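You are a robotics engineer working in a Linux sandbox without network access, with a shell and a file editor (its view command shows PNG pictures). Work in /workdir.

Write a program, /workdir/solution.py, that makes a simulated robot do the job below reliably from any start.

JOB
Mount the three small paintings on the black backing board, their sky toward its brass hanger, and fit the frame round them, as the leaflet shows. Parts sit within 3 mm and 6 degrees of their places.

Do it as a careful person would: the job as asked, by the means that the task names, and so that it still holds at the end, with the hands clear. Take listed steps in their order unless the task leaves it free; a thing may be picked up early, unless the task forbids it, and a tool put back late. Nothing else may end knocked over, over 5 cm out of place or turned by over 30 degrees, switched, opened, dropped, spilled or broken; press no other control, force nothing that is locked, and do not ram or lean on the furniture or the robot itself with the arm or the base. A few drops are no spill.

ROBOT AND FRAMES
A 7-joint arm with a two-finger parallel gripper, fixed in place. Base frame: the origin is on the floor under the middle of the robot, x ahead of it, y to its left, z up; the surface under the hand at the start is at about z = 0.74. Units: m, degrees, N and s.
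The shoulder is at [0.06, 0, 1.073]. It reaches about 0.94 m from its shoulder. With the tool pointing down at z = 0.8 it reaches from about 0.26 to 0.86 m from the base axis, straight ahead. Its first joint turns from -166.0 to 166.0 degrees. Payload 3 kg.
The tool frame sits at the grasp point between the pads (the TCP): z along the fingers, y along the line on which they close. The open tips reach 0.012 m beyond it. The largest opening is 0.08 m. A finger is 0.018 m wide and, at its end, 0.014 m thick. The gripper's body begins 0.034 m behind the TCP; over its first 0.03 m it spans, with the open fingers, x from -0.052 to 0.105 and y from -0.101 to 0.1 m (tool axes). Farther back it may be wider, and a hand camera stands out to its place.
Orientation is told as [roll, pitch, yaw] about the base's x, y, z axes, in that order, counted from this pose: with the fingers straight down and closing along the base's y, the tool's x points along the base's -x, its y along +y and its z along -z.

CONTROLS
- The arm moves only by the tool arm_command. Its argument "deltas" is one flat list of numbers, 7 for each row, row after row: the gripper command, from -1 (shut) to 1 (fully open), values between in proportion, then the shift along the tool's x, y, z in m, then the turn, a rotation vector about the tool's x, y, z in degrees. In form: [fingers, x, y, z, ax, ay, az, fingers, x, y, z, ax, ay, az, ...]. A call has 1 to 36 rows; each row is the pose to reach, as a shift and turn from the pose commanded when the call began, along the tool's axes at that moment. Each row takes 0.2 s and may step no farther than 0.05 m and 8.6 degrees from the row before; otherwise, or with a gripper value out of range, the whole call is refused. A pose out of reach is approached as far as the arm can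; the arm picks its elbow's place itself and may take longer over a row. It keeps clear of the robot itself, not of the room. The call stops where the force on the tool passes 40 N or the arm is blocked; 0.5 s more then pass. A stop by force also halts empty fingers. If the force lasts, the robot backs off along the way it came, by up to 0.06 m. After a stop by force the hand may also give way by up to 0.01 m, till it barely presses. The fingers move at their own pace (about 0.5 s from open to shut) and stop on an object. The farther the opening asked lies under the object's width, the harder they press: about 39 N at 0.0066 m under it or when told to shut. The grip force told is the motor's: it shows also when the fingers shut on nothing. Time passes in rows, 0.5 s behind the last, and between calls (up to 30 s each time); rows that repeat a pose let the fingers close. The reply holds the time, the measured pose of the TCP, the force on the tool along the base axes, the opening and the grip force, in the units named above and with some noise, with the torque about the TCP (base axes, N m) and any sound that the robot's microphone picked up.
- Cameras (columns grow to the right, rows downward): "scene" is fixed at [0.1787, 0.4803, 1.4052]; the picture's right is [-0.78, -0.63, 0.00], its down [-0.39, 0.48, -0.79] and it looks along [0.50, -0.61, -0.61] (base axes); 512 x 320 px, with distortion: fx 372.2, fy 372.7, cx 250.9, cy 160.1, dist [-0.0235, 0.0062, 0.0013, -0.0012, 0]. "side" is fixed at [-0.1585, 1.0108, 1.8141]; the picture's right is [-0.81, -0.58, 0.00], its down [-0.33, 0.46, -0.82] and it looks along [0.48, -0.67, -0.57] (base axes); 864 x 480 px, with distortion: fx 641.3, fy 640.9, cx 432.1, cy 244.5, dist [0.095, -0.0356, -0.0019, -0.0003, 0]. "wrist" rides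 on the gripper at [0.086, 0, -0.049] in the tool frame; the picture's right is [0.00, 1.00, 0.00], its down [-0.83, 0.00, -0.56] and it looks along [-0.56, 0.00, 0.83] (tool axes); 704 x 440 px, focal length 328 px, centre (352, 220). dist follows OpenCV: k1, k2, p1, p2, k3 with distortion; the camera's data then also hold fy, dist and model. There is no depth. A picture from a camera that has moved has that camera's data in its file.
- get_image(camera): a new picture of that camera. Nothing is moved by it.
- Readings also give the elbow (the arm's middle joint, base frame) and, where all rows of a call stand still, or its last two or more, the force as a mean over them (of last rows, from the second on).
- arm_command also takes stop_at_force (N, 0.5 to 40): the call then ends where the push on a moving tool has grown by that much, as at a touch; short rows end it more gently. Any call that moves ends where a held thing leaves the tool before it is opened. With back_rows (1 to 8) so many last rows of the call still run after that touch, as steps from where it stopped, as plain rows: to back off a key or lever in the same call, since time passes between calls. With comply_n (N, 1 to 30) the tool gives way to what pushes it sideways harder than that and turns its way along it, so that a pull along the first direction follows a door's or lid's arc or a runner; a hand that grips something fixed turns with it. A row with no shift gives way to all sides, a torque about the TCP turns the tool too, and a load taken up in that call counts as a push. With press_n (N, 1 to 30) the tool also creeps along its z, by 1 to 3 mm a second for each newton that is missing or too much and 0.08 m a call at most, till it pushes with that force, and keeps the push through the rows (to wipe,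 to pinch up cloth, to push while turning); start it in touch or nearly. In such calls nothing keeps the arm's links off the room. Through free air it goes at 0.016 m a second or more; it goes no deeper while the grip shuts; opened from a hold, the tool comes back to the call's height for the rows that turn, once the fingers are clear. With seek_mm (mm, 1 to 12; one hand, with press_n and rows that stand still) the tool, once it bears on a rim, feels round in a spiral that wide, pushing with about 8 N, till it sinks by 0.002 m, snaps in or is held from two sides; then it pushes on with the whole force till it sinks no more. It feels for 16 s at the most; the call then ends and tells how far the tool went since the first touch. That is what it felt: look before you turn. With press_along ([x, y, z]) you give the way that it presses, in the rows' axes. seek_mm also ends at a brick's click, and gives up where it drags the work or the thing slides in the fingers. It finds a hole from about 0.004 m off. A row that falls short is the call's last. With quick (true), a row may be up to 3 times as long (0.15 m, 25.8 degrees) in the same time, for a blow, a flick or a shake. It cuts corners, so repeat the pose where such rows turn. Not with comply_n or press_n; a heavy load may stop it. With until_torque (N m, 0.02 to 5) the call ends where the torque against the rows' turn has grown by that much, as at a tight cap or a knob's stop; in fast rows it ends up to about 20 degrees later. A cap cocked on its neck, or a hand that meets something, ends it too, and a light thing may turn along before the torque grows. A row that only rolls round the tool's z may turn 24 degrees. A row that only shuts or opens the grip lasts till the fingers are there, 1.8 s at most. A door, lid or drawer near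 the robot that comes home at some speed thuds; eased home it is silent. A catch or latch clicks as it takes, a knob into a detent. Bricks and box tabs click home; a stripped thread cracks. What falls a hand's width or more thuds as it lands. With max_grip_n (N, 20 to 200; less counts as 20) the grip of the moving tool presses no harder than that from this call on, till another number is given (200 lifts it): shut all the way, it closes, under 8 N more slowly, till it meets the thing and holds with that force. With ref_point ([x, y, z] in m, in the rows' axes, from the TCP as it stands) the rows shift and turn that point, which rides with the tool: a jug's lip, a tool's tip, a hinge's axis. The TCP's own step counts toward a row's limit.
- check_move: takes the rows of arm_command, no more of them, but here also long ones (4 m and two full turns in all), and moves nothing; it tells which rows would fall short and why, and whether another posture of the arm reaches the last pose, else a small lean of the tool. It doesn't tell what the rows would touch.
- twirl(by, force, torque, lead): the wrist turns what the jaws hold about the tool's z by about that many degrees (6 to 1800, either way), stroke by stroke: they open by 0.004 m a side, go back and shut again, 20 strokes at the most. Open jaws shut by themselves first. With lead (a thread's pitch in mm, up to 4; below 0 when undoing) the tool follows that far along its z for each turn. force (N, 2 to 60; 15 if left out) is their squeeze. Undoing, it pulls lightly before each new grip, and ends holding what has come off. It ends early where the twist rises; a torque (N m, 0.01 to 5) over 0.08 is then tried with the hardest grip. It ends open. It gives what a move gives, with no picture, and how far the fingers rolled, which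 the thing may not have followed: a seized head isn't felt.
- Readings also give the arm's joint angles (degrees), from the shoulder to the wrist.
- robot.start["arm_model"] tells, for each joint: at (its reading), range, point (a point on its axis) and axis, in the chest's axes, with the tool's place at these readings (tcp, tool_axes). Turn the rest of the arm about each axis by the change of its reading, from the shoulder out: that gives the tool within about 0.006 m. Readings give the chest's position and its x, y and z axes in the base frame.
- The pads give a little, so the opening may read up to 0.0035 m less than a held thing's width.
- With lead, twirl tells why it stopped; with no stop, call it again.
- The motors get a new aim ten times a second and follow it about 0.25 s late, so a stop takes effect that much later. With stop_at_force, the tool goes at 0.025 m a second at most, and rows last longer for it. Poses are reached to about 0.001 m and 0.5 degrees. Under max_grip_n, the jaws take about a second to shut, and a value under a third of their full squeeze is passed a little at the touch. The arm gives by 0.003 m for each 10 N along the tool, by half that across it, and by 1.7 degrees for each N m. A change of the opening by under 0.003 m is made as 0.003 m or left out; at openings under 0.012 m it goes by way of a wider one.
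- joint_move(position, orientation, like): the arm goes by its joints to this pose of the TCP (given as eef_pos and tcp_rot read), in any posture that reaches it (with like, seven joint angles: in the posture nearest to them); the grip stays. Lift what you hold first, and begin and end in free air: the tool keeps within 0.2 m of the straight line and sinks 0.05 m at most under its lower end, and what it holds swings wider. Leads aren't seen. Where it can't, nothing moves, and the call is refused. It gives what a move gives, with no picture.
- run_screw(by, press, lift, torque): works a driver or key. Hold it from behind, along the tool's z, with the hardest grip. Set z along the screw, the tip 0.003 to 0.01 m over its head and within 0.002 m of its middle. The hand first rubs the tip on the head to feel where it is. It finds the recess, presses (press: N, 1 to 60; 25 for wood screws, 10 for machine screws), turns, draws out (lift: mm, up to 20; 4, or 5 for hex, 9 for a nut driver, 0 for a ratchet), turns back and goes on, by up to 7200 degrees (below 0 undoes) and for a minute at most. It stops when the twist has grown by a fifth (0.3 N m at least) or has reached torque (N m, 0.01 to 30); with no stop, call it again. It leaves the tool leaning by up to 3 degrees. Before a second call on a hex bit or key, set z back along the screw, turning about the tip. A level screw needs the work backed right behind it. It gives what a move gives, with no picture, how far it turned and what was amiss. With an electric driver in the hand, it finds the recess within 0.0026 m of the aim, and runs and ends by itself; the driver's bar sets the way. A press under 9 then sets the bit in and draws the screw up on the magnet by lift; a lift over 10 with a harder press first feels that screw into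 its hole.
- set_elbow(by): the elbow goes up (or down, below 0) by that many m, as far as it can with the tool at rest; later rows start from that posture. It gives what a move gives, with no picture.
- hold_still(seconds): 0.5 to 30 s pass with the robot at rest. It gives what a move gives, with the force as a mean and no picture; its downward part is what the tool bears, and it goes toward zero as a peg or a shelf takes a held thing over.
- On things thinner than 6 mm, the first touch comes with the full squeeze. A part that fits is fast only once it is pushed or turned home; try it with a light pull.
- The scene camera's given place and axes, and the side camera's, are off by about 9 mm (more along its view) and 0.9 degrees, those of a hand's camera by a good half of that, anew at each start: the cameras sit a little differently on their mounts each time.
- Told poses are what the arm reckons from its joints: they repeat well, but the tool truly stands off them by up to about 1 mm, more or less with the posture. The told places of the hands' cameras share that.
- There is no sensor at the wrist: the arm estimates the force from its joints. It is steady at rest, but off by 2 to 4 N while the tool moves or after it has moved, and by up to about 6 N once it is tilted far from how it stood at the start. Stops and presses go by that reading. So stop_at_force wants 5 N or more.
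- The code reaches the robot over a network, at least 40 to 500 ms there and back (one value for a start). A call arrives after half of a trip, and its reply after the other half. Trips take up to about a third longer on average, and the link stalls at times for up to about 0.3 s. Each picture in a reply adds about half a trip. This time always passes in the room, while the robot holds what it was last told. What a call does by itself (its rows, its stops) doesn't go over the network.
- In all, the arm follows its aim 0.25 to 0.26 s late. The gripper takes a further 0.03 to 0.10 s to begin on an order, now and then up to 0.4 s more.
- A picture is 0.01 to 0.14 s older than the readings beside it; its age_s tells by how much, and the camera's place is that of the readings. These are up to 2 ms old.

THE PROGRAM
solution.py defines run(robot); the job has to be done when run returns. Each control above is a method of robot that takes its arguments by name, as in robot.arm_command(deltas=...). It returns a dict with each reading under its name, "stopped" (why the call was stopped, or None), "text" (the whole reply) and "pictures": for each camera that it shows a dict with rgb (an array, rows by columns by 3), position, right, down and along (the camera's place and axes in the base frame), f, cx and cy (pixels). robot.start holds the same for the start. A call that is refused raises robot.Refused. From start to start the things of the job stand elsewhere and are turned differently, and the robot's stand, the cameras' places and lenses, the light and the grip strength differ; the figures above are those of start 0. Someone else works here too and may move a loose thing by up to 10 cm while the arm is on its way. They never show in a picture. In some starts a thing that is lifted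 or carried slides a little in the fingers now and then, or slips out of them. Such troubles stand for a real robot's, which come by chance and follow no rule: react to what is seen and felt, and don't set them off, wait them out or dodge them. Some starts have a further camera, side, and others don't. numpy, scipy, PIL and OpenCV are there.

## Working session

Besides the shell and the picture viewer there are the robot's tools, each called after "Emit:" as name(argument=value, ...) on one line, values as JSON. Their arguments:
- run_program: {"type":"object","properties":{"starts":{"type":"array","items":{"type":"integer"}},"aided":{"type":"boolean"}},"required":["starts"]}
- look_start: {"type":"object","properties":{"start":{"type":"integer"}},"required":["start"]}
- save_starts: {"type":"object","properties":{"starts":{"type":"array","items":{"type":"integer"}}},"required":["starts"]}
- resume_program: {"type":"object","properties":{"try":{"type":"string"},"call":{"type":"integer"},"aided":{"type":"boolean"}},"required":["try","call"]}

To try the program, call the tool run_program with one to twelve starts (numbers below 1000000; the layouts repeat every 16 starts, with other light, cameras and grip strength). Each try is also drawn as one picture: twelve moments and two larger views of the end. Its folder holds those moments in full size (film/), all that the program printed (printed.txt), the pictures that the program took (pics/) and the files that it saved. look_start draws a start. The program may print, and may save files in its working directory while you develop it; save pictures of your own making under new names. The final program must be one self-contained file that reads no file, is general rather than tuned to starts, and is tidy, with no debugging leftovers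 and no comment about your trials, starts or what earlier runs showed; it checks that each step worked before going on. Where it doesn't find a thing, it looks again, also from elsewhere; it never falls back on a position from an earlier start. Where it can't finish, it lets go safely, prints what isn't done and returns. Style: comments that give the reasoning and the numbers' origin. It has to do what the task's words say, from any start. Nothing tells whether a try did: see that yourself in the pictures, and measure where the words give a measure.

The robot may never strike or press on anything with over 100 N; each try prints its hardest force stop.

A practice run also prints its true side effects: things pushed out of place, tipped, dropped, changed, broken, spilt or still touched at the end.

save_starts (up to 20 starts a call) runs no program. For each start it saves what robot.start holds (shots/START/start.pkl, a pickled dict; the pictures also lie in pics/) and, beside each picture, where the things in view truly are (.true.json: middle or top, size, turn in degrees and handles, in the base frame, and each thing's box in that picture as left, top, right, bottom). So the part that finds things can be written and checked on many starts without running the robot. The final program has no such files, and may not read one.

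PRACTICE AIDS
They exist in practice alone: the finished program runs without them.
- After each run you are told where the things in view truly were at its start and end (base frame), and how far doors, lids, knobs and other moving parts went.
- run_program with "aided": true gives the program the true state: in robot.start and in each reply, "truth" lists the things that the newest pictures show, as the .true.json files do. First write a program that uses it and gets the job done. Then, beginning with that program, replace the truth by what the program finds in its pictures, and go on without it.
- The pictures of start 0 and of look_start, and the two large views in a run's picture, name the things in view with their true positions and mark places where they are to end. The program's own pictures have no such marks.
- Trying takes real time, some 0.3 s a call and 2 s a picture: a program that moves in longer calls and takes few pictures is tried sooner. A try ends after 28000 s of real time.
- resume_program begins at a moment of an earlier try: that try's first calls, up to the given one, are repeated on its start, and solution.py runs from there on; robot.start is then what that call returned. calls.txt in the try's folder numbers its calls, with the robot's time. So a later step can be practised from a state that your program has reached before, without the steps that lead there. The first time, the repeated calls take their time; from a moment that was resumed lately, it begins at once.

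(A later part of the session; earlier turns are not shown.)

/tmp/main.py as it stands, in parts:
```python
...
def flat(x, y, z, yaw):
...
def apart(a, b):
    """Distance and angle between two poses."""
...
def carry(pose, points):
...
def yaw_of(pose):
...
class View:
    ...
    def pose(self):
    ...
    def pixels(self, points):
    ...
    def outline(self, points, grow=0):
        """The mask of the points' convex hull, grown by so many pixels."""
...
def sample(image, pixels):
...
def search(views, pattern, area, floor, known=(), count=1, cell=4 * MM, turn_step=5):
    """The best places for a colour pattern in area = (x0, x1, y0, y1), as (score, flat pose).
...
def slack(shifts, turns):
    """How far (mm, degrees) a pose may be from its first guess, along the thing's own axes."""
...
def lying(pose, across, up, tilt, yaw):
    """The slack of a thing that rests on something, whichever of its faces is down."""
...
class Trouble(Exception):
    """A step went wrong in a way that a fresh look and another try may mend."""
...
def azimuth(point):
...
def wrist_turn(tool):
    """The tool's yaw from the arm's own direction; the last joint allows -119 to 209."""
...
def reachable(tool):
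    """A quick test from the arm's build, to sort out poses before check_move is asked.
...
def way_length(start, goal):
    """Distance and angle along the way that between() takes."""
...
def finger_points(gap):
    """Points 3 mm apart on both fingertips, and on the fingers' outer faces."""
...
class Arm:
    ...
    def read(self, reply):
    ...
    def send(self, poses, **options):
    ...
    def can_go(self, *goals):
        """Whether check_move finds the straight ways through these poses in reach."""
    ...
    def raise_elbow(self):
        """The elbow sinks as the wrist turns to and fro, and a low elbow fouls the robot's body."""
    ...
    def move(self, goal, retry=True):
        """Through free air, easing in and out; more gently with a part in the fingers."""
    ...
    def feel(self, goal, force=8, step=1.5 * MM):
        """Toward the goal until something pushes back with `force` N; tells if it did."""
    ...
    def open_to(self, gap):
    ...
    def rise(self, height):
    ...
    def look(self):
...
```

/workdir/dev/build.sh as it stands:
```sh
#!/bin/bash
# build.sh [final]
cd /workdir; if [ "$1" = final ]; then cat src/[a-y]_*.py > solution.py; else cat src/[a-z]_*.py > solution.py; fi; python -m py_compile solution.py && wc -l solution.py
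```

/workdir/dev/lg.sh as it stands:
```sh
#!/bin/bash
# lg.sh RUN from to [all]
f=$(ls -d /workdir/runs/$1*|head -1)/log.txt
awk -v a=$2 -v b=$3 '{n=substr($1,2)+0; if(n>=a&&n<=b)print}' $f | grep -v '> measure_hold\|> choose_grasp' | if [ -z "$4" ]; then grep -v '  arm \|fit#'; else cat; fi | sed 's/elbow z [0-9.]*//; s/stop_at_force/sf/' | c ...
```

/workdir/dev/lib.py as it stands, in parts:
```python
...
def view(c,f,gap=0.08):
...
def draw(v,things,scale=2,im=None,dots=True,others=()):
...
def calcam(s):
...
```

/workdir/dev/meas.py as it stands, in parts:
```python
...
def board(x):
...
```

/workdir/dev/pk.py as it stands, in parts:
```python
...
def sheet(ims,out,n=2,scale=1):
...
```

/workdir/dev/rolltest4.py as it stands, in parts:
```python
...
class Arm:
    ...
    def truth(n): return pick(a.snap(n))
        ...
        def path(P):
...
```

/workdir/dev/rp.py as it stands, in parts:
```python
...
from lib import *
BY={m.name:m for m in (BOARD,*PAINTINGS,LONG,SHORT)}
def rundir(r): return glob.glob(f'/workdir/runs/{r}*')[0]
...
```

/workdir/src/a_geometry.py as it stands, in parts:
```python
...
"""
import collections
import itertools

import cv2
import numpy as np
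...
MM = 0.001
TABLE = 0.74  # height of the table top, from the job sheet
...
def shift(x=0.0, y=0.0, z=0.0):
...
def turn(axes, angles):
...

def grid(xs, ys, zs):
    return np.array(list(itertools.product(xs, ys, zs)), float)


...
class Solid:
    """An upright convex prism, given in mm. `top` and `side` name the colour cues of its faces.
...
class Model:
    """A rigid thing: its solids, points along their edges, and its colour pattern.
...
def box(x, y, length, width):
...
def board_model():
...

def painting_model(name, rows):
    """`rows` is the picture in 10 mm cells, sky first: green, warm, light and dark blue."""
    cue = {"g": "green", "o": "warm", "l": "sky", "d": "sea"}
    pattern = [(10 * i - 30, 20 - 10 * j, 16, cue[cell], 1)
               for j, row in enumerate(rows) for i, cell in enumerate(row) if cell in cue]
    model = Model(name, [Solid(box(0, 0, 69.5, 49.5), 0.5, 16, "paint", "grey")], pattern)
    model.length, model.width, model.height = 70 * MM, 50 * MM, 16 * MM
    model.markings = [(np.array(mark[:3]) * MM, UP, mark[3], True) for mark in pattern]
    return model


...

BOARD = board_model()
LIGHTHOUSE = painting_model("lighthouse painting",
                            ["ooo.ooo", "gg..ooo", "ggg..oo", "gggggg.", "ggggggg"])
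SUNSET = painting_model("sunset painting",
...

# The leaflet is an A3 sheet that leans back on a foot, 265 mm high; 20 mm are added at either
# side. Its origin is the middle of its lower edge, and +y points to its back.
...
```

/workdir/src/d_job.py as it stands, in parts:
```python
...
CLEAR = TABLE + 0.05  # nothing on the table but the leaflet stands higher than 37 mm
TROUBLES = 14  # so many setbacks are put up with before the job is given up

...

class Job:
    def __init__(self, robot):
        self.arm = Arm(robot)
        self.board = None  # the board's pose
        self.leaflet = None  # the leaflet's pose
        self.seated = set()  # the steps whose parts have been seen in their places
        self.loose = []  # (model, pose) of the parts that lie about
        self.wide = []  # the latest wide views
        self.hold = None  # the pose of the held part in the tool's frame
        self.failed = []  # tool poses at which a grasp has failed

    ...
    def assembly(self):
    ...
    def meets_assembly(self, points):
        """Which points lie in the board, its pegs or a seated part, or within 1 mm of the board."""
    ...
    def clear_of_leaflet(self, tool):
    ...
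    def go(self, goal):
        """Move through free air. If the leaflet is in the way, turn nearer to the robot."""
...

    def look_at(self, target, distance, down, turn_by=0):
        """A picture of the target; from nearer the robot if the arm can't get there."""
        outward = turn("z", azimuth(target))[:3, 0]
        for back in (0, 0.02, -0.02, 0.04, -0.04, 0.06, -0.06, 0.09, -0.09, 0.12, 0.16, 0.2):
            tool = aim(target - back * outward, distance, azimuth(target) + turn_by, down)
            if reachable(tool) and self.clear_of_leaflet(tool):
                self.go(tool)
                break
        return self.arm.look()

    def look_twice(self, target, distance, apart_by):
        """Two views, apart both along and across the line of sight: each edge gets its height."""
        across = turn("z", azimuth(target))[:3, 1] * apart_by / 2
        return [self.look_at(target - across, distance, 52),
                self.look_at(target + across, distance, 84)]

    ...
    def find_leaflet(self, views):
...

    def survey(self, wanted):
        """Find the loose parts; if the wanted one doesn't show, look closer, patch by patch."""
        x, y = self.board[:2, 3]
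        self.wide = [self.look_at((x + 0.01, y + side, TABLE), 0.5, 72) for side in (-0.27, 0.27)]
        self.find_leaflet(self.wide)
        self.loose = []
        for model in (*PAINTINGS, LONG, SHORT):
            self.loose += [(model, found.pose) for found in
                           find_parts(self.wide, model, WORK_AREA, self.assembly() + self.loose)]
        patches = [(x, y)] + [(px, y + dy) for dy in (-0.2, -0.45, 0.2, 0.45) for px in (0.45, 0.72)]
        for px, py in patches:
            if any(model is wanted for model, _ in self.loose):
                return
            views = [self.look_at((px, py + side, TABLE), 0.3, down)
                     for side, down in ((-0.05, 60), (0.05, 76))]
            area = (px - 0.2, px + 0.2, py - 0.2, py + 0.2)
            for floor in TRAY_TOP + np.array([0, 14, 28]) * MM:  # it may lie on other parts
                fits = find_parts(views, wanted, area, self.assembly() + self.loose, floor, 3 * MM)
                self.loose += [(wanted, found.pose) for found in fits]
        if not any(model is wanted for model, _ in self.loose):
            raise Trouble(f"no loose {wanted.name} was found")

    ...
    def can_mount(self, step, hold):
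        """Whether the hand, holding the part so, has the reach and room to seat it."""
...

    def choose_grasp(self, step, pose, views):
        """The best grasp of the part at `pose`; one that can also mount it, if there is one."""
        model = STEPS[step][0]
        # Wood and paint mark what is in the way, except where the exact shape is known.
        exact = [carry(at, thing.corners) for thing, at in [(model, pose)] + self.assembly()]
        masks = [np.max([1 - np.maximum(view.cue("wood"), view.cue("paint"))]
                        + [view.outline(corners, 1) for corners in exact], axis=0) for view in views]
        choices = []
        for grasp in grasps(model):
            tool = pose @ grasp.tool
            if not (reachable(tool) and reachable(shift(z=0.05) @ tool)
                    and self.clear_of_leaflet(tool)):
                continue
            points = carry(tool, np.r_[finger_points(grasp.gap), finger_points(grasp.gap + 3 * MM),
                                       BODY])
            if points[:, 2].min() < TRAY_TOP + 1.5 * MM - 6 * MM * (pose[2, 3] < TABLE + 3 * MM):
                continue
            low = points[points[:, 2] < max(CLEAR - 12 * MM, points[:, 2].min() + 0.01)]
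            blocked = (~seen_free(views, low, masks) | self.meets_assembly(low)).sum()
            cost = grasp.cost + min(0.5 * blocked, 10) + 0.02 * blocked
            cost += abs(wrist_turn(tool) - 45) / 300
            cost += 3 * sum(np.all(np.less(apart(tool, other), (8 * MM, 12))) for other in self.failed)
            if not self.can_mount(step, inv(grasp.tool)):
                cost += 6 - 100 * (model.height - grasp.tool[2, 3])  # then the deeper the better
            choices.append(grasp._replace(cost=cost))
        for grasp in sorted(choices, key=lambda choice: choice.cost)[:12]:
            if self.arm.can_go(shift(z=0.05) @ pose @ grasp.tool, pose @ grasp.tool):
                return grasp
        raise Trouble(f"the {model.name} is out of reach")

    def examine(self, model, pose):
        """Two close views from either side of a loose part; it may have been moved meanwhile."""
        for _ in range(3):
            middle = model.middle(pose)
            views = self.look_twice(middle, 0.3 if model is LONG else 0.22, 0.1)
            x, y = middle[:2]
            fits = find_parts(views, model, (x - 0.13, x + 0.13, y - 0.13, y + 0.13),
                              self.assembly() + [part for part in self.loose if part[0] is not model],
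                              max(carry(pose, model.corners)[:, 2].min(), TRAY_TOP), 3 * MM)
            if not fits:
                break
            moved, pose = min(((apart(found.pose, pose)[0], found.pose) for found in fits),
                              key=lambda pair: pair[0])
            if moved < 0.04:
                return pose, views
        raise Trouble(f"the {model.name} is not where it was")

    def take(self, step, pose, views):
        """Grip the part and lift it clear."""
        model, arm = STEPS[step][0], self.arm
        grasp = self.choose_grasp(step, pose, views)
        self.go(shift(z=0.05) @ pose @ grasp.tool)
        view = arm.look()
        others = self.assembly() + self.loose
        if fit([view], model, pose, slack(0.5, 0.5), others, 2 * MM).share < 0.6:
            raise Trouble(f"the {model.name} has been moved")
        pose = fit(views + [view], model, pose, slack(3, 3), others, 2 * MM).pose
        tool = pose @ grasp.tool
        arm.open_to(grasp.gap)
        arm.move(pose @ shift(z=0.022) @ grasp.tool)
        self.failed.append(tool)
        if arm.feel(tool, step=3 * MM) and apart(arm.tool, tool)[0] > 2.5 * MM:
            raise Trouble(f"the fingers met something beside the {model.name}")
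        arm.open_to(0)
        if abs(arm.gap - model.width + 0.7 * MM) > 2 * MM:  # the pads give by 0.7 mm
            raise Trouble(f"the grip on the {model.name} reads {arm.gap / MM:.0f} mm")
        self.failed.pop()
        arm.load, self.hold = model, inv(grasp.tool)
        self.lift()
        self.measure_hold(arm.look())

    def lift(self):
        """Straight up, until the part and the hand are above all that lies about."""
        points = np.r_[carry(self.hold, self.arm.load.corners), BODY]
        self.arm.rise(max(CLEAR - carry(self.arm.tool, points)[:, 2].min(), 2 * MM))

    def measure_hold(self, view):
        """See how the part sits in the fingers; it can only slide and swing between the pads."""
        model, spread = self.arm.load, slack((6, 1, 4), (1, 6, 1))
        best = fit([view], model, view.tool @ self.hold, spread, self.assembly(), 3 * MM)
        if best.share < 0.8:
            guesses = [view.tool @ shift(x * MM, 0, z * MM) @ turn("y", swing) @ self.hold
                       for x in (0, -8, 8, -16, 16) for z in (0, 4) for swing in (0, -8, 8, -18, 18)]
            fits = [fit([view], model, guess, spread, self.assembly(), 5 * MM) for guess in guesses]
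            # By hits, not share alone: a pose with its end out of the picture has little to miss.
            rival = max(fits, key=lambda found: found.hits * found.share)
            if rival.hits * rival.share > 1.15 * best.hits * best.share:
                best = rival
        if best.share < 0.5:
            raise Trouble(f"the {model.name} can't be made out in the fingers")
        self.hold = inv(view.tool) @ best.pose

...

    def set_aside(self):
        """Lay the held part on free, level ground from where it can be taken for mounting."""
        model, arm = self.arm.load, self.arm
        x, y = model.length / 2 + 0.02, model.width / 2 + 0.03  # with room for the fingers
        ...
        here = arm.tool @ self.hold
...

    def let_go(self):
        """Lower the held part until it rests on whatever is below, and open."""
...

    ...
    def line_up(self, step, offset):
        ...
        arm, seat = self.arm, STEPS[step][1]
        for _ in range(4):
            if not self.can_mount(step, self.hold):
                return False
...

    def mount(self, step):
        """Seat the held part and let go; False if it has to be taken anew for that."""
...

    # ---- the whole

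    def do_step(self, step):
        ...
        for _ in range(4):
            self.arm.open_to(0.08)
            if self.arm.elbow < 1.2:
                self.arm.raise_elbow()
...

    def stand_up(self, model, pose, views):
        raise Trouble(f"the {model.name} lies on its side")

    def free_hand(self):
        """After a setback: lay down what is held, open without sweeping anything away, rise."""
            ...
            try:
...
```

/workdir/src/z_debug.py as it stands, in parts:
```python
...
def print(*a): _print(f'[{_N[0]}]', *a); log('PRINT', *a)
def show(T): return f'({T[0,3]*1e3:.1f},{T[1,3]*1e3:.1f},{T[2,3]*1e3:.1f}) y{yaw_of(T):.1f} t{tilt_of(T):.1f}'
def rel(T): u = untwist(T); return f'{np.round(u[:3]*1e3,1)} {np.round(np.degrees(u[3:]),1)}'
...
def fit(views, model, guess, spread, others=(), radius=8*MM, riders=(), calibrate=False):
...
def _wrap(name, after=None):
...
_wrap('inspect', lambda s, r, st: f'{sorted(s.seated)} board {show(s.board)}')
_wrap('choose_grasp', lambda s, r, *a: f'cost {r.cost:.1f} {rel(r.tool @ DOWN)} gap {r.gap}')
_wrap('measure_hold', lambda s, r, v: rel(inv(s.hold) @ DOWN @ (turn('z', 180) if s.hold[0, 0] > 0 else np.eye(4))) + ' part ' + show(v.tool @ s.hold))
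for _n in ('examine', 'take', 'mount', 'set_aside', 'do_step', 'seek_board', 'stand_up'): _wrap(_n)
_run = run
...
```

View /tmp/a.png

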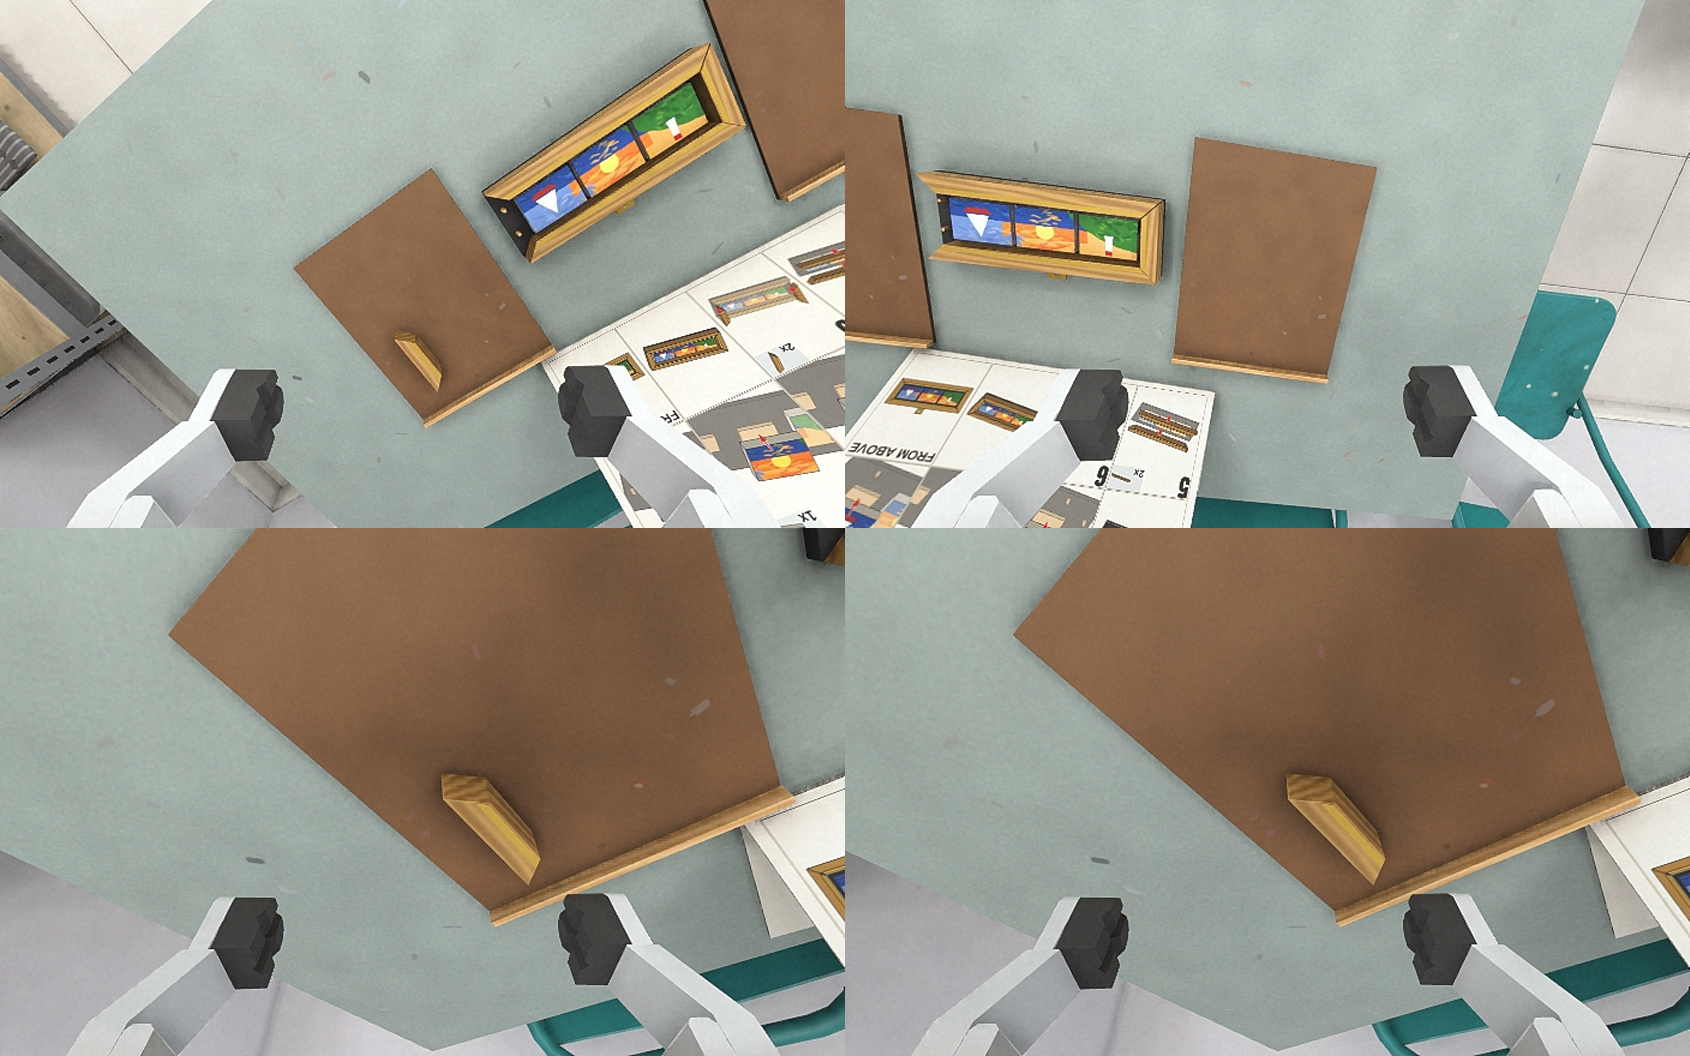

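```bash
cd /workdir && cp -r src /workdir/dev/src_v17 && python - <<'E'
import re
def sub(path, old, new, count=1):
    s=open(path).read()
    assert old in s, (path, old[:60])
    open(path,'w').write(s.replace(old,new,count))
A='src/a_geometry.py'
sub(A,'import collections\nimport itertools\n','import collections\nimport heapq\nimport itertools\n')
sub(A,'''def grid(xs, ys, zs):''','''def roll_of(pose):
    return np.degrees(np.arctan2(pose[2, 1], pose[2, 2]))


def grid(xs, ys, zs):''')
sub(A,'''def painting_model(name, rows):''','''def tray_model():
    """One of the two thin boards on which the parts are laid out; its lip is at the far end."""
    plate = Solid(box(0, 0, 219.6, 299.6), 0.2, 5.8, "tray", "tray", creased=False)
    lip = Solid(box(0, 146, 219.6, 7.6), 6, 17.8, "wood", "wood")
    pattern = [(x, y, 6, "tray", 1) for x in range(-100, 101, 50) for y in range(-140, 131, 45)]
    pattern += [(x, y, 6, "tray", -1) for x in (-120, 120) for y in range(-140, 131, 45)]
    pattern += [(x, -160, 6, "tray", -1) for x in range(-100, 101, 50)]
    pattern += [(x, 146, 18, "wood", 1) for x in range(-100, 101, 50)]
    return Model("tray", [plate, lip], pattern)


def painting_model(name, rows):''')
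sub(A,'BOARD = board_model()\n','BOARD = board_model()\nTRAY = tray_model()\n')
sub(A,'''# The leaflet is an A3''','''# How a part rests: its quarter turns about its length away from upright, the middle of the
# face that is down (in the part's frame, z up), and its width and height as it rests.
Stance = collections.namedtuple("Stance", "quarters foot width height")


def stance_of(model, pose):
    quarters = (round(roll_of(pose) / 90) + 1) % 4 - 1
    width, height = (model.height, model.width) if quarters % 2 else (model.width, model.height)
    foot = shift(z=model.height / 2) @ turn("x", -90 * quarters) @ shift(z=-height / 2)
    return Stance(quarters, foot, width, height)


# The leaflet is an A3''')
E
python - <<'E'
import sys; sys.path.insert(0,'/workdir/dev')
from rp import *
ims=[]
for s in STARTS:
    c=calcam(s); T=[t for t in truth(s,('part','cal','survey','first')) if 'parts board' in t['name']]
    for side in (-1,1):
        v=view(c,f'/workdir/runs/006_start{s}/survey{side}.pkl')
        y0=v.pose[1,3]; t0=time.time()
        (score,g),=search([v],TRAY.pattern,(0.45,0.9,y0-0.15+0.05*side,y0+0.15+0.05*side),TABLE,cell=6*MM)
        f=fit([v],TRAY,g,lying(g,10,0.05,0.01,5),(),12*MM)
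        t=min(T,key=lambda t:abs(t['centre'][1]-f.pose[1,3])) if T else None
        print(s,side,round(score,2),round(f.share,2),show(f.pose),t and (t['centre'][:2],t['yaw']),round(time.time()-t0,1))
        if len(ims)<4: ims.append(draw(v,[(TRAY,f.pose)],1))
sheet(ims,'/tmp/a.png',2,1.0)
E
```

```text
17 -1 0.89 0.89 (639.6,-410.1,740.0) yaw -89.9 tilt 0.0 ([0.64, -0.41], -90.0) 0.1
17 1 0.84 0.76 (639.3,149.7,740.0) yaw -90.0 tilt 0.0 ([0.64, 0.15], -90.0) 0.1
19 -1 0.89 0.88 (738.9,-360.3,740.0) yaw -90.1 tilt 0.0 ([0.74, -0.36], -90.0) 0.1
19 1 0.92 0.86 (739.8,199.8,740.0) yaw -90.1 tilt 0.0 ([0.74, 0.2], -90.0) 0.1
21 -1 0.92 0.94 (739.3,-461.1,740.0) yaw -90.0 tilt 0.0 ([0.74, -0.46], -90.0) 0.1
21 1 0.86 0.86 (724.6,92.5,740.0) yaw -91.8 tilt 0.0 ([0.724, 0.094], -92.0) 0.1
22 -1 0.89 0.9 (686.1,-398.2,740.0) yaw -88.1 tilt 0.0 ([0.685, -0.398], -88.0) 0.1
22 1 0.92 0.94 (673.1,137.6,740.0) yaw -91.3 tilt 0.0 ([0.672, 0.137], -91.0) 0.1
23 -1 0.92 0.84 (640.3,-110.0,740.0) yaw -90.1 tilt 0.0 ([0.64, -0.11], -90.0) 0.1
23 1 0.88 0.89 (631.3,438.3,740.0) yaw -87.5 tilt 0.0 ([0.631, 0.438], -87.0) 0.1
24 -1 0.92 0.92 (739.2,-460.1,740.0) yaw -89.8 tilt 0.0 ([0.74, -0.46], -90.0) 0.1
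24 1 0.91 0.87 (738.7,99.6,740.0) yaw -89.7 tilt 0.0 ([0.74, 0.1], -90.0) 0.1
25 -1 0.9 0.79 (690.5,-309.9,740.0) yaw -90.2 tilt 0.0 ([0.69, -0.31], -90.0) 0.1
25 1 0.94 0.88 (672.0,251.2,740.0) yaw -91.2 tilt 0.0 ([0.671, 0.251], -91.0) 0.1
26 -1 0.89 0.78 (639.8,-102.3,740.0) yaw -90.2 tilt 0.0 ([0.636, -0.103], -90.0) 0.1
26 1 0.81 0.8 (626.3,451.4,740.0) yaw -90.2 tilt 0.0 ([0.626, 0.45], -90.0) 0.1
29 -1 0.89 0.94 (639.3,-108.9,740.0) yaw -90.3 tilt 0.0 ([0.64, -0.11], -90.0) 0.1
29 1 0.86 0.92 (638.6,451.3,740.0) yaw -90.3 tilt 0.0 ([0.64, 0.45], -90.0) 0.1
31 -1 0.9 0.9 (629.9,-355.7,740.0) yaw -87.8 tilt 0.0 ([0.628, -0.357], -88.0) 0.1
31 1 0.92 0.86 (628.5,191.2,740.0) yaw -89.3 tilt 0.0 ([0.629, 0.19], -90.0) 0.1
```

```bash
cd /workdir && python - <<'E'
def sub(path, old, new, count=1):
    s=open(path).read()
    assert old in s, (path, old[:60])
    open(path,'w').write(s.replace(old,new,count))
def between(path, a, b, new):
    s=open(path).read(); i=s.index(a); j=s.index(b,i)
    open(path,'w').write(s[:i]+new+s[j:])
D='src/d_job.py'
between(D,'TROUBLES = 14','class Job:','''TROUBLES = 20  # so many setbacks are put up with before the job is given up

# A way to take a part: the tool's pose in the part's frame as the jaws close, the part's pose in
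# the tool's frame once they have squared it, and the opening to come down with.
Grasp = collections.namedtuple("Grasp", "cost tool hold gap")


def grasps(model, pose):
    """All the ways to take a part across its width as it rests, with what speaks against each."""
    _, foot, width, height = stance_of(model, pose)
    reach = model.length / 2 - (19 if model in PAINTINGS else 30) * MM  # off corners and mitres
    alongs = np.linspace(-reach, reach, 9 if model is LONG else 5)
    # How far the fingertips go below the top. A seated moulding stands only 10 mm above the
    # paintings, so the deeper grasps on it serve just to move it to a better place.
    depths = (12, 9, 6.5) if model in PAINTINGS else (8.5, 12, 16)
    # The jaws square a part that is some 20 degrees askew. That lets the hand stay more upright
    # over a leaning part, and get at a small one for which the wrist can't turn far enough.
    askews = [(0, 0)] + [(0, 18), (0, -18)] * (model is not LONG)
    if abs(roll_of(pose @ foot)) > 8:
        askews.append((-roll_of(pose @ foot) / 2, 0))
    for along, flip, lean, depth, play, (roll, yaw) in itertools.product(
            alongs, (0, 180), (0, -8, 8, -16, 16, -25, 25, 35, 45), depths, (6, 3), askews):
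        if abs(lean) > 16 and depth < 10:
            continue  # only a corner of each pad would hold
        tip = FINGERTIP * np.cos(np.radians(lean)) + 9 * MM * np.sin(np.radians(abs(lean)))
        middle = foot @ shift(along, 0, height / 2)
        hand = flat(0, 0, height / 2 - depth * MM + tip, flip) @ turn("y", lean) @ DOWN
        tool = middle @ turn("xz", (roll, yaw)) @ hand
        cost = (abs(lean) / 15 + abs(along) / model.length * 3 + (play < 6) * 0.5
                + abs(depth - depths[0]) / 4 * (model in PAINTINGS) + abs(roll_of(pose @ tool @ DOWN)) / 8
                + abs(roll) / 15 + abs(yaw) / 7)
        gap = width + 2 * play * MM + 24 * MM * np.radians(abs(roll) + abs(yaw))
        yield Grasp(cost, tool, inv(middle @ hand), gap)


def seen_free(views, points, masks):
    """For each point, whether some picture shows free ground behind it."""
    return np.max([sample(mask * view.open, view.pixels(points))
                   for view, mask in zip(views, masks)], axis=0) > 0.5


def drawn_up(tool, height):
    """The tool's pose moved upward, but in the plane of the pads, so that they touch nothing."""
    upward = UP - tool[2, 1] * tool[:3, 1]
    return shift(*(upward * height / upward[2])) @ tool


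''')
sub(D,'''        self.failed = []''','''        self.stance = None  # how the held part rested when it was taken
        self.failed = []''')
between(D,'    def look_at(self','    def look_twice','''    def look_at(self, target, distance, down, turn_by=0):
        """A picture of the target; from nearer the robot, or less steep, if the arm needs that."""
        outward = turn("z", azimuth(target))[:3, 0]
        choices = itertools.product(np.arange(-0.1, 0.21, 0.02), range(0, down - 35, 8))
        for back, flatter in sorted(choices, key=lambda c: abs(c[0]) + c[1] / 400):
            tool = aim(target - back * outward, distance, azimuth(target) + turn_by, down - flatter)
            if reachable(tool) and self.clear_of_leaflet(tool) and tool[2, 3] > CLEAR + 0.03:
                self.go(tool)
                break
        return self.arm.look()

''')
sub(D,'''    def survey(self, wanted):
        """Find the loose parts; if the wanted one doesn't show, look closer, patch by patch."""
        x, y = self.board[:2, 3]
        self.wide = [self.look_at((x + 0.01, y + side, TABLE), 0.5, 72) for side in (-0.27, 0.27)]
        self.find_leaflet(self.wide)
''','''    def look_round(self):
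        """A wide view to either side of the board, where the trays stand."""
        x, y = self.board[:2, 3]
        self.wide = [self.look_at((x + 0.01, y + side, TABLE), 0.5, 72) for side in (-0.27, 0.27)]
        self.find_leaflet(self.wide)

    def survey(self, wanted):
        """Find the loose parts; if the wanted one doesn't show, look closer, patch by patch."""
        x, y = self.board[:2, 3]
        self.look_round()
''')
between(D,'    def choose_grasp(self','    def examine','''    def choose_grasp(self, model, pose, views, suits):
        """The best grasp of the part at `pose`; one whose hold `suits` what follows, if any."""
        # Wood and paint mark what is in the way, except where the exact shape is known.
        exact = [carry(at, thing.corners) for thing, at in [(model, pose)] + self.assembly()]
        ground = [np.max([1 - np.maximum(view.cue("wood"), view.cue("paint"))]
                         + [view.outline(corners, 1) for corners in exact], 0) for view in views]
        table = [view.cue("table") for view in views]

        def drawbacks(grasp):
            tool = pose @ grasp.tool
            if not (reachable(tool) and reachable(drawn_up(tool, 0.05))
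                    and self.clear_of_leaflet(tool)):
                return np.inf
            points = carry(tool, np.r_[finger_points(grasp.gap), finger_points(grasp.gap + 3 * MM),
                                       BODY])
            height = points[:, 2] - 1.5 * MM  # the arm and the pictures may be that far off
            if (height.min() < TABLE
                    or (~seen_free(views, points, table) & (height < TRAY_TOP)).any()):
                return np.inf
            low = points[height < max(CLEAR - 13 * MM, height.min() + 0.01)]
            blocked = (~seen_free(views, low, ground) | self.meets_assembly(low)).sum()
            cost = min(0.5 * blocked, 10) + 0.02 * blocked + abs(wrist_turn(tool) - 45) / 300
            cost += 3 * sum(np.less(apart(tool, other), (8 * MM, 12)).all() for other in self.failed)
            if not suits(grasp.hold):  # it will only be carried elsewhere: the deeper the better
                cost += 4 + 100 * (inv(stance_of(model, pose).foot) @ grasp.tool)[2, 3]
            return cost

        # Best first: a grasp's drawbacks are worked out only when it comes to the top.
        queue = [(grasp.cost, i, grasp, False) for i, grasp in enumerate(grasps(model, pose))]
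        heapq.heapify(queue)
        refusals = 0
        while queue[0][0] < np.inf and refusals < 25:
            cost, i, grasp, judged = queue[0]
            tool = pose @ grasp.tool
            if judged and self.arm.can_go(drawn_up(tool, 0.05), tool):
                return grasp._replace(cost=cost)
            refusals += judged
            heapq.heapreplace(queue, (np.inf if judged else cost + drawbacks(grasp), i, grasp, True))
        raise Trouble(f"the {model.name} is out of reach")

''')
between(D,'    def take(self','    def lift','''    def take(self, model, pose, views, suits):
        """Grip the part and lift it clear."""
        arm, stance = self.arm, stance_of(model, pose)
        grasp = self.choose_grasp(model, pose, views, suits)
        self.failed.append(pose @ grasp.tool)  # until it has worked
        self.go(drawn_up(pose @ grasp.tool, 0.05))
        view = arm.look()
        others = self.assembly() + self.loose
        if fit([view], model, pose, slack(0.5, 0.5), others, 2 * MM).share < 0.6:
            raise Trouble(f"the {model.name} has been moved")
        tool = fit(views + [view], model, pose, slack(3, 3), others, 2 * MM).pose @ grasp.tool
        arm.open_to(grasp.gap)
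        arm.move(drawn_up(tool, 0.022))
        if arm.feel(tool, step=3 * MM) and apart(arm.tool, tool)[0] > 2.5 * MM:
            raise Trouble(f"the fingers met something beside the {model.name}")
        arm.open_to(0)
        if abs(arm.gap - stance.width + 0.7 * MM) > 2 * MM:  # the pads give by 0.7 mm
            raise Trouble(f"the grip on the {model.name} reads {arm.gap / MM:.0f} mm")
        self.failed.pop()
        arm.load, self.hold, self.stance = model, grasp.hold, stance
        self.lift()
        self.measure_hold(arm.look())

''')
sub(D,'''        model, spread = self.arm.load, slack((6, 1, 4), (1, 6, 1))
''','''        model, closing = self.arm.load, self.hold[1, :3] ** 2
        spread = slack(5 - 4 * closing, 1 + 5 * closing)
''')
between(D,'    def set_aside(self','    def let_go','''    def lay_down(self, place):
        """Set the held part down as it rested before, with the middle of its foot at `place`."""
        arm = self.arm
        self.go(shift(z=CLEAR - place[2, 3]) @ place @ inv(self.hold @ self.stance.foot))
        self.measure_hold(arm.look())
        arm.move(shift(z=0.02) @ place @ inv(self.hold @ self.stance.foot))
        self.let_go()
        return place @ inv(self.stance.foot)

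    def can_lay(self, place, held_foot):
        tool = place @ inv(held_foot)
        return reachable(tool) and reachable(shift(z=0.05) @ tool) and self.clear_of_leaflet(tool)

    def set_aside(self):
        """Lay the held part on free, level ground from where it is easy to take."""
        model, arm, held_foot = self.arm.load, self.arm, self.hold @ self.stance.foot
        x, y = model.length / 2 + 0.02, self.stance.width / 2 + 0.03  # with room for the fingers
        footprint = grid(np.linspace(-x, x, 15), np.linspace(-y, y, 7), (0,))
        grounds = [(TABLE, [view.cue("table") for view in self.wide]),
                   (TRAY_TOP, [view.cue("tray") for view in self.wide])]
        choices = []
        for x, y, yaw, (floor, masks) in itertools.product(
                np.arange(0.4, 0.71, 0.03), np.arange(-0.51, 0.52, 0.03), range(0, 360, 30), grounds):
            place = flat(x, y, floor, yaw)
            if np.hypot(x, y) < 0.72 and self.can_lay(place, held_foot):
                hand = carry(place @ inv(held_foot), BODY)
                points = np.r_[carry(place, footprint), hand[hand[:, 2] < CLEAR - 12 * MM]]
                distance, angle = way_length(arm.tool, place @ inv(held_foot))
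                awkward = abs((yaw - azimuth((x, y)) + 45) % 180 - 90) / 400
                choices.append((distance + angle / 600 + awkward
                                + 0.05 * (~seen_free(self.wide, points, masks)).sum(), place))
        for _, place in sorted(choices, key=lambda choice: choice[0])[:12]:
            if arm.can_go(shift(z=0.05) @ place @ inv(held_foot), place @ inv(held_foot)):
                return self.lay_down(place)
        raise Trouble(f"there is no room to lay the {model.name} down")

''')
sub(D,'''    # ---- the whole
''','''    # ---- standing a moulding up

    def free_edges(self, model, pose):
        """Spots on the trays' edges with room to tip the moulding over them, the freest first.

        Each is the tray's pose and, in its frame, a pose at table level with +y toward the tray.
        """
        x, y = model.length / 2 + 0.008, LEAD_IN + 0.034
        outside = np.r_[grid(np.linspace(-x, x, 21), np.linspace(-y, -0.012, 6), (0,)),
                        grid((-0.015, 0, 0.015), (-y - 0.01, -y - 0.02), (0,))]
        inside = np.r_[grid(np.linspace(-x, x, 21), (0.006, 0.014, 0.022), (0.006,)),
                       grid((-0.015, 0, 0.015), np.linspace(0.03, 0.07, 5), (0.006,))]
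        own = [view.outline(carry(pose, model.corners), 2) for view in self.wide]
        table = [np.maximum(view.cue("table"), mask) for view, mask in zip(self.wide, own)]
        ground = [np.maximum(view.cue("tray"), mask) for view, mask in zip(self.wide, table)]
        spots = [flat(along, -0.15, 0, 0) for along in np.linspace(-0.08, 0.08, 9)]
        spots += [flat(0.11 * side, along, 0, 90 * side) for side in (-1, 1)
                  for along in np.linspace(-0.12, 0.08, 11)]
        choices, y = [], self.board[1, 3]
        for y_range in ((y - 0.45, y - 0.15), (y + 0.15, y + 0.45)):
            (score, guess), = search(self.wide, TRAY.pattern, (0.4, 0.9, *y_range), TABLE, cell=6 * MM)
            tray = fit(self.wide, TRAY, guess, lying(guess, 10, 0.05, 0.01, 5), self.loose, 12 * MM)
            for spot in spots if score > 0.6 and tray.share > 0.5 else ():
                blocked = ((~seen_free(self.wide, carry(tray.pose @ spot, outside), table)).sum()
                           + (~seen_free(self.wide, carry(tray.pose @ spot, inside), ground)).sum())
                # A push aimed at the tray's middle doesn't turn it.
                cost = blocked + 10 * abs(inv(spot)[0, 3]) + 2 * apart(tray.pose @ spot, pose)[0]
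                if reachable(tray.pose @ spot @ flat(0, 0, 0.03, 0) @ DOWN) or reachable(
                        tray.pose @ spot @ flat(0, 0, 0.03, 180) @ DOWN):
                    choices.append((cost, tray.pose, spot))
        choices.sort(key=lambda choice: choice[0])
        return [choice[1:] for choice in choices if choice[0] < choices[0][0] + 4]

    def stand_up(self, model, pose):
        """Give a moulding that isn't upright a quarter turn about its length; tells its new pose.

        The hand can't roll far enough for that before its body meets the table, and a push alone
        only slides the moulding. So it is laid beside a tray, holes toward it, and tipped over the
        tray's edge.
        """
        self.look_round()
        edges = self.free_edges(model, pose)
        pose, views = self.examine(model, pose)
        stance = stance_of(model, pose)
        if not stance.quarters:
            return pose
        beside = flat(0, -LEAD_IN - stance.width / 2, 0, 0 if stance.quarters > 0 else 180)

        def in_reach(hold):
            return [(tray, spot) for tray, spot in edges
                    if self.can_lay(tray @ spot @ beside, hold @ stance.foot)]

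        self.take(model, pose, views, in_reach)
        if not in_reach(self.hold):
            return self.set_aside()
        tray, spot = in_reach(self.hold)[0]
        pose = self.lay_down(tray @ spot @ beside)
        views = self.look_twice(carry(tray, spot[:3, 3]), 0.3 if model is LONG else 0.22, 0.1)
        part = fit(views, model, pose, lying(pose, 3, 1, 1, 3), self.loose, 5 * MM)
        tray = fit(views, TRAY, tray, lying(tray, 3, 0.05, 0.01, 1),
                   self.loose + self.assembly() + [(model, part.pose)], 5 * MM)
        if part.share < 0.6 or tray.share < 0.5:
            raise Trouble(f"the {model.name} does not lie beside the tray")
        x, y, _ = carry(inv(tray.pose @ spot), model.middle(part.pose))
        edge = tray.pose @ spot @ shift(x)
        self.tip_over(edge, y - stance.width / 2, stance.width)
        # It now stands on the tray and juts out by the tray's thickness.
        return (edge @ shift(0, stance.height / 2 - 6 * MM, 6 * MM + stance.width / 2) @ turn("x", -90)
                @ flat(0, 0, -stance.height / 2, yaw_of(beside)) @ inv(stance.foot))

    def tip_over(self, edge, back, width):
        """With one pad, slide the moulding up to the tray and roll it over the tray's top edge.

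        `back` is the y of its rear face in the edge's frame. The pad goes on an arc round that
        edge and a few millimetres further: the light tray gives way, which keeps the moulding
        gently pinched between the two whatever the errors.
        """
        arm, gap = self.arm, width + 12 * MM
        flip = min((0, 180), key=lambda yaw: abs(wrist_turn(edge @ turn("z", yaw) @ DOWN) - 45))

        def pad_at(y, z):
            return edge @ flat(0, y + gap / 2, z + FINGERTIP, flip) @ DOWN

        start = pad_at(back - 6 * MM, 10 * MM)  # the other finger passes 4 mm over the tray
        self.go(shift(z=0.04) @ start)
        arm.open_to(gap)
        if arm.feel(start, step=3 * MM):
            raise Trouble("the fingers met something beside the tray")
        arm.feel(pad_at(1.5 * MM - width, 10 * MM), 12, 3 * MM)
        angles = np.radians(np.linspace(12, 106, 20))  # it stands by itself from about 80 degrees
        radii = width + np.linspace(0.3, 1.2, 20) * MM
        ahead = np.interp(angles, (0, 1.2), (1.5 * MM, 4.5 * MM))
        arm.send([pad_at(y, z) for y, z in zip(ahead - radii * np.cos(angles),
                                               6 * MM + radii * np.sin(angles))], stop_at_force=14)
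        arm.rise(0.04)

    # ---- the whole
''')
between(D,'        for _ in range(4):\n            self.arm.open_to(0.08)','        self.arm.open_to(0.08)\n        self.inspect','''        for _ in range(6):
            self.arm.open_to(0.08)
            if self.arm.elbow < 1.2:
                self.arm.raise_elbow()
            pose, views = self.examine(model, pose)
            if stance_of(model, pose).quarters:
                pose = self.stand_up(model, pose)
                continue
            self.take(model, pose, views, lambda hold: self.can_mount(step, hold))
            if self.mount(step):
                break
            pose = self.set_aside()
''')
between(D,'    def stand_up(self, model, pose, views):','    def free_hand','')
sub(D,'TROUBLES = 20','LEAD_IN = 22 * MM  # room for a finger between a tray and a moulding that is laid beside it\nTROUBLES = 20')
sub('src/z_debug.py',"f'cost {r.cost:.1f} {rel(r.tool @ DOWN)} gap {r.gap}'","f'cost {r.cost:.1f} {rel(r.tool @ DOWN)} gap {r.gap:.4f}'")
sub('src/z_debug.py',"'stand_up')","'stand_up', 'tip_over', 'lay_down')")
sub('src/z_debug.py',"for _n in ('examine', ","_wrap('examine', lambda s, r, *a: show(r[0]) + f' roll {roll_of(r[0]):.0f}')\n_wrap('free_edges', lambda s, r, *a: [show(t @ p) for t, p in r[:3]] + [len(r)])\nfor _n in (")
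sub('dev/rp.py','(BOARD,*','(BOARD,TRAY,*')
E
dev/build.sh
```

```text
1420 solution.py
```

Emit:
run_program(starts=[47,37,38])

```text
start 47: the program ran to its end; ended at 453 s after 281 calls; force stops 0; side effects: none; picture: runs/023_start47/film.png
truly, at the start (base frame, m): backing board middle [0.61, -0.08, 0.749], turned -90.0 degrees; lighthouse painting middle [0.502, -0.376, 0.754], turned 3.0 degrees; sunset painting middle [0.713, 0.236, 0.754], turned -96.0 degrees; sailing boat painting middle [0.623, 0.235, 0.754], turned 93.0 degrees; long frame moulding middle [0.624, 0.125, 0.759], turned 0.0 degrees; long frame moulding middle [0.621, -0.292, 0.759], turned 2.0 degrees; short frame moulding middle [0.592, -0.496, 0.75], turned 177.0 degrees; short frame moulding middle [0.52, 0.273, 0.759], turned 172.0 degrees
truly, at the end (base frame, m): backing board middle [0.61, -0.08, 0.749], turned -90.0 degrees; lighthouse painting middle [0.599, -0.005, 0.757], turned -90.0 degrees; sunset painting middle [0.6, -0.08, 0.757], turned -90.0 degrees; sailing boat painting middle [0.6, -0.155, 0.757], turned -90.0 degrees; long frame moulding middle [0.64, -0.08, 0.762], turned 90.0 degrees; long frame moulding middle [0.559, -0.08, 0.762], turned -90.0 degrees; short frame moulding middle [0.6, -0.207, 0.762], turned 0.0 degrees; short frame moulding middle [0.599, 0.047, 0.762], turned -179.0 degrees; painting parts board middle [0.629, 0.19, 0.749], turned -90.0 degrees
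[281] Done: the paintings and the frame sit in their places.
[281] time 453 cpu 29

start 37: the program ran to its end; ended at 1062 s after 691 calls; force stops 0; side effects: none; picture: runs/023_start37/film.png
truly, at the start (base frame, m): backing board middle [0.71, -0.18, 0.749], turned -90.0 degrees; lighthouse painting middle [0.67, -0.493, 0.754], turned 81.0 degrees; sunset painting middle [0.811, 0.136, 0.754], turned -98.0 degrees; sailing boat painting middle [0.598, 0.088, 0.754], turned 165.0 degrees; long frame moulding middle [0.717, 0.029, 0.759], turned -2.0 degrees; long frame moulding middle [0.735, -0.395, 0.759], turned 0.0 degrees; short frame moulding middle [0.79, -0.505, 0.759], turned 0.0 degrees; short frame moulding middle [0.63, 0.187, 0.759], turned -144.0 degrees; painting parts board middle [0.724, 0.094, 0.749], turned -92.0 degrees
truly, at the end (base frame, m): backing board middle [0.71, -0.18, 0.749], turned -90.0 degrees; lighthouse painting middle [0.699, -0.103, 0.757], turned -90.0 degrees; sunset painting middle [0.7, -0.18, 0.757], turned -90.0 degrees; sailing boat painting middle [0.699, -0.255, 0.757], turned -90.0 degrees; long frame moulding middle [0.74, -0.18, 0.762], turned 90.0 degrees; long frame moulding middle [0.659, -0.18, 0.762], turned -90.0 degrees; short frame moulding middle [0.79, -0.505, 0.759], turned 0.0 degrees; short frame moulding middle [0.699, -0.053, 0.762], turned -180.0 degrees; painting parts board middle [0.724, 0.094, 0.749], turned -92.0 degrees
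[53] Setback: the sunset painting has been moved.
[221] Setback: the short moulding is out of reach.
[247] Setback: the short moulding is out of reach.
[273] Setback: the short moulding is out of reach.
[299] Setback: the short moulding is out of reach.
[325] Setback: the short moulding is out of reach.
[351] Setback: the short moulding is out of reach.
[377] Setback: the short moulding is out of reach.
[403] Setback: the short moulding is out of reach.
[429] Setback: the short moulding is out of reach.
[455] Setback: the short moulding is out of reach.
[481] Setback: the short moulding is out of reach.
[507] Setback: the short moulding is out of reach.
[533] Setback: the short moulding is out of reach.
[559] Setback: the short moulding is out of reach.
[585] Setback: the short moulding is out of reach.
[611] Setback: the short moulding is out of reach.
[637] Setback: the short moulding is out of reach.
[663] Setback: the short moulding is out of reach.
[689] Setback: the short moulding is out of reach.
[691] Not done: the short moulding is not in its place.
[691] time 1062 cpu 171

start 38: the program ran to its end; ended at 421 s after 262 calls; force stops 0; side effects: none; picture: runs/023_start38/film.png
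truly, at the start (base frame, m): backing board middle [0.66, -0.13, 0.749], turned -90.0 degrees; lighthouse painting middle [0.591, -0.522, 0.753], turned -153.0 degrees; sunset painting middle [0.758, 0.181, 0.754], turned -97.0 degrees; sailing boat painting middle [0.668, 0.183, 0.754], turned 92.0 degrees; long frame moulding middle [0.666, 0.073, 0.759], turned -1.0 degrees; long frame moulding middle [0.678, -0.334, 0.759], turned 2.0 degrees; short frame moulding middle [0.737, -0.442, 0.759], turned 2.0 degrees; short frame moulding middle [0.575, 0.245, 0.759], turned 75.0 degrees; painting parts board middle [0.672, 0.137, 0.749], turned -91.0 degrees
truly, at the end (base frame, m): backing board middle [0.662, -0.131, 0.749], turned -90.0 degrees; lighthouse painting middle [0.652, -0.054, 0.757], turned -90.0 degrees; sunset painting middle [0.651, -0.13, 0.757], turned -90.0 degrees; sailing boat painting middle [0.651, -0.207, 0.757], turned -90.0 degrees; long frame moulding middle [0.61, -0.131, 0.762], turned -90.0 degrees; long frame moulding middle [0.692, -0.13, 0.762], turned 90.0 degrees; short frame moulding middle [0.652, -0.258, 0.762], turned 0.0 degrees; short frame moulding middle [0.65, -0.003, 0.762], turned -180.0 degrees; painting parts board middle [0.672, 0.137, 0.749], turned -91.0 degrees
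[262] Done: the paintings and the frame sit in their places.
[262] time 421 cpu 33
```

```bash
cd /workdir; W=330 dev/lg.sh 023_start37 195 221 all | grep -v 'fit#' | cut -c1-330 | sed -n '1,12p'; dev/lg.sh 023_start37 40 54 all | cut -c1-150
```

```text
[195 t355]   arm 3  [0.6985, -0.0539, 0.7881] [0.2, -0.6, -0.3] F [0.7, -0.9, 0.6] gap 0.0192   
[196 t358]   arm 9 {'sf': 8} [0.6984, -0.0536, 0.7774] [0.4, -0.5, -0.3] F [0.6, 0.8, 6.2] gap 0.0192   
[197 t358] < measure_hold [-0.  -0.2 28.1] [-0.2 -0.3  0. ] part (699.1,-53.7,749.3) y179.7 t0.8
[198 t359]   arm 2  [0.6986, -0.0539, 0.7765] [0.3, -0.5, -0.3] F [0.1, 0.6, 6.6] gap 0.0274   
[199 t361]   arm 4  [0.6984, -0.0537, 0.8261] [0.5, -0.5, -0.3] F [1.3, 2.7, 0.0] gap 0.0272   
[200 t362]   arm 2  [0.6985, -0.0538, 0.8262] [0.4, -0.5, -0.3] F [1.3, 2.8, -0.2] gap 0.08   
[200 t362] > inspect 5
[201 t365]   arm 9  [0.6212, -0.2153, 0.9092] [0.0, -4.0, -21.0] F [0.4, -0.9, -0.2] gap 0.08   
[203 t368]   arm 7  [0.7181, -0.1229, 0.9218] [-0.2, 20.0, -11.0] F [1.5, 0.7, 1.3] gap 0.08   
[204 t368] < inspect [0, 1, 2, 3, 4, 5] board (698.5,-181.0,740.0) y-90.2 t0.0
[204 t368] > do_step 6
[205 t370]   arm 2  [0.7181, -0.1231, 0.9221] [-0.2, 19.9, -11.0] F [1.7, 0.8, 1.5] gap 0.08   
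[40 t93]   arm 4  [0.6986, -0.1131, 0.8145] [-0.7, -0.2, -90.5] F [-2.4, -0.7, -0.9] gap 0.0574   
[41 t95]   arm 2  [0.6986, -0.1131, 0.8144] [-0.7, -0.2, -90.5] F [-2.6, -0.7, -1.0] gap 0.08   
[41 t95] > inspect 0
[42 t99]   arm 16  [0.6206, -0.2162, 0.9093] [0.1, -3.9, -21.0] F [0.4, 0.5, 0.6] gap 0.08   
[44 t101]   arm 7  [0.7178, -0.1238, 0.9224] [-0.2, 20.1, -10.5] F [0.7, 0.6, 2.1] gap 0.08   
[45 t101]     fit#75 backin [43, 45] 0.98 328 (698.0,-181.0,740.0) y-90.2 t0.0 d [-0.7  0.   0. ] [-0.  0. -0.]
[45 t101]     fit#76 lighth [43, 45] 0.98 108 (698.5,-105.4,748.8) y-90.1 t0.5 d [ 0.4  0.1 -0.2] [0.  0.5 0.1]
[45 t101] < inspect [0] board (698.0,-181.0,740.0) y-90.2 t0.0
[45 t101] > do_step 1
[46 t103]   arm 2  [0.7178, -0.1239, 0.9224] [-0.2, 20.1, -10.5] F [0.6, 0.7, 2.2] gap 0.08   
[46 t103] > examine sunset painting
[47 t106]   arm 10  [0.7714, 0.0798, 0.8885] [0.2, -3.8, 6.6] F [0.9, -0.9, 2.9] gap 0.08   
[49 t108]   arm 6  [0.7724, 0.1762, 0.8932] [0.1, 3.8, 13.8] F [1.2, -2.2, 1.1] gap 0.08   
[50 t108]     fit#78 sunset [48, 50] 0.94 137 (809.7,134.6,746.2) y-98.0 t0.3 d [-0.  0. -0.] [-0.  0.  0.]
[50 t108] < examine (809.7,134.6,746.2) y-98.0 t0.3 roll -0
[50 t108] > take sunset painting
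[51 t108] < choose_grasp cost 6.2 [ 8.   0.  15.5] [  0.   0. 180.] gap 0.0560
[52 t114]   arm 15  [0.8091, 0.1261, 0.8121] [0.1, 0.0, 82.3] F [-0.6, 1.1, 1.2] gap 0.08   
[53 t114]     fit#79 sunset [53] 0.00 0 (809.7,134.6,746.2) y-98.0 t0.3 d [0. 0. 0.] [-0. -0.  0.]
[53 t114] PRINT Setback: the sunset painting has been moved.
[54 t116]   arm 2  [0.809, 0.1261, 0.8121] [0.1, 0.0, 82.2] F [-0.4, 1.0, 1.2] gap 0.08   
[54 t116] > inspect 1
```

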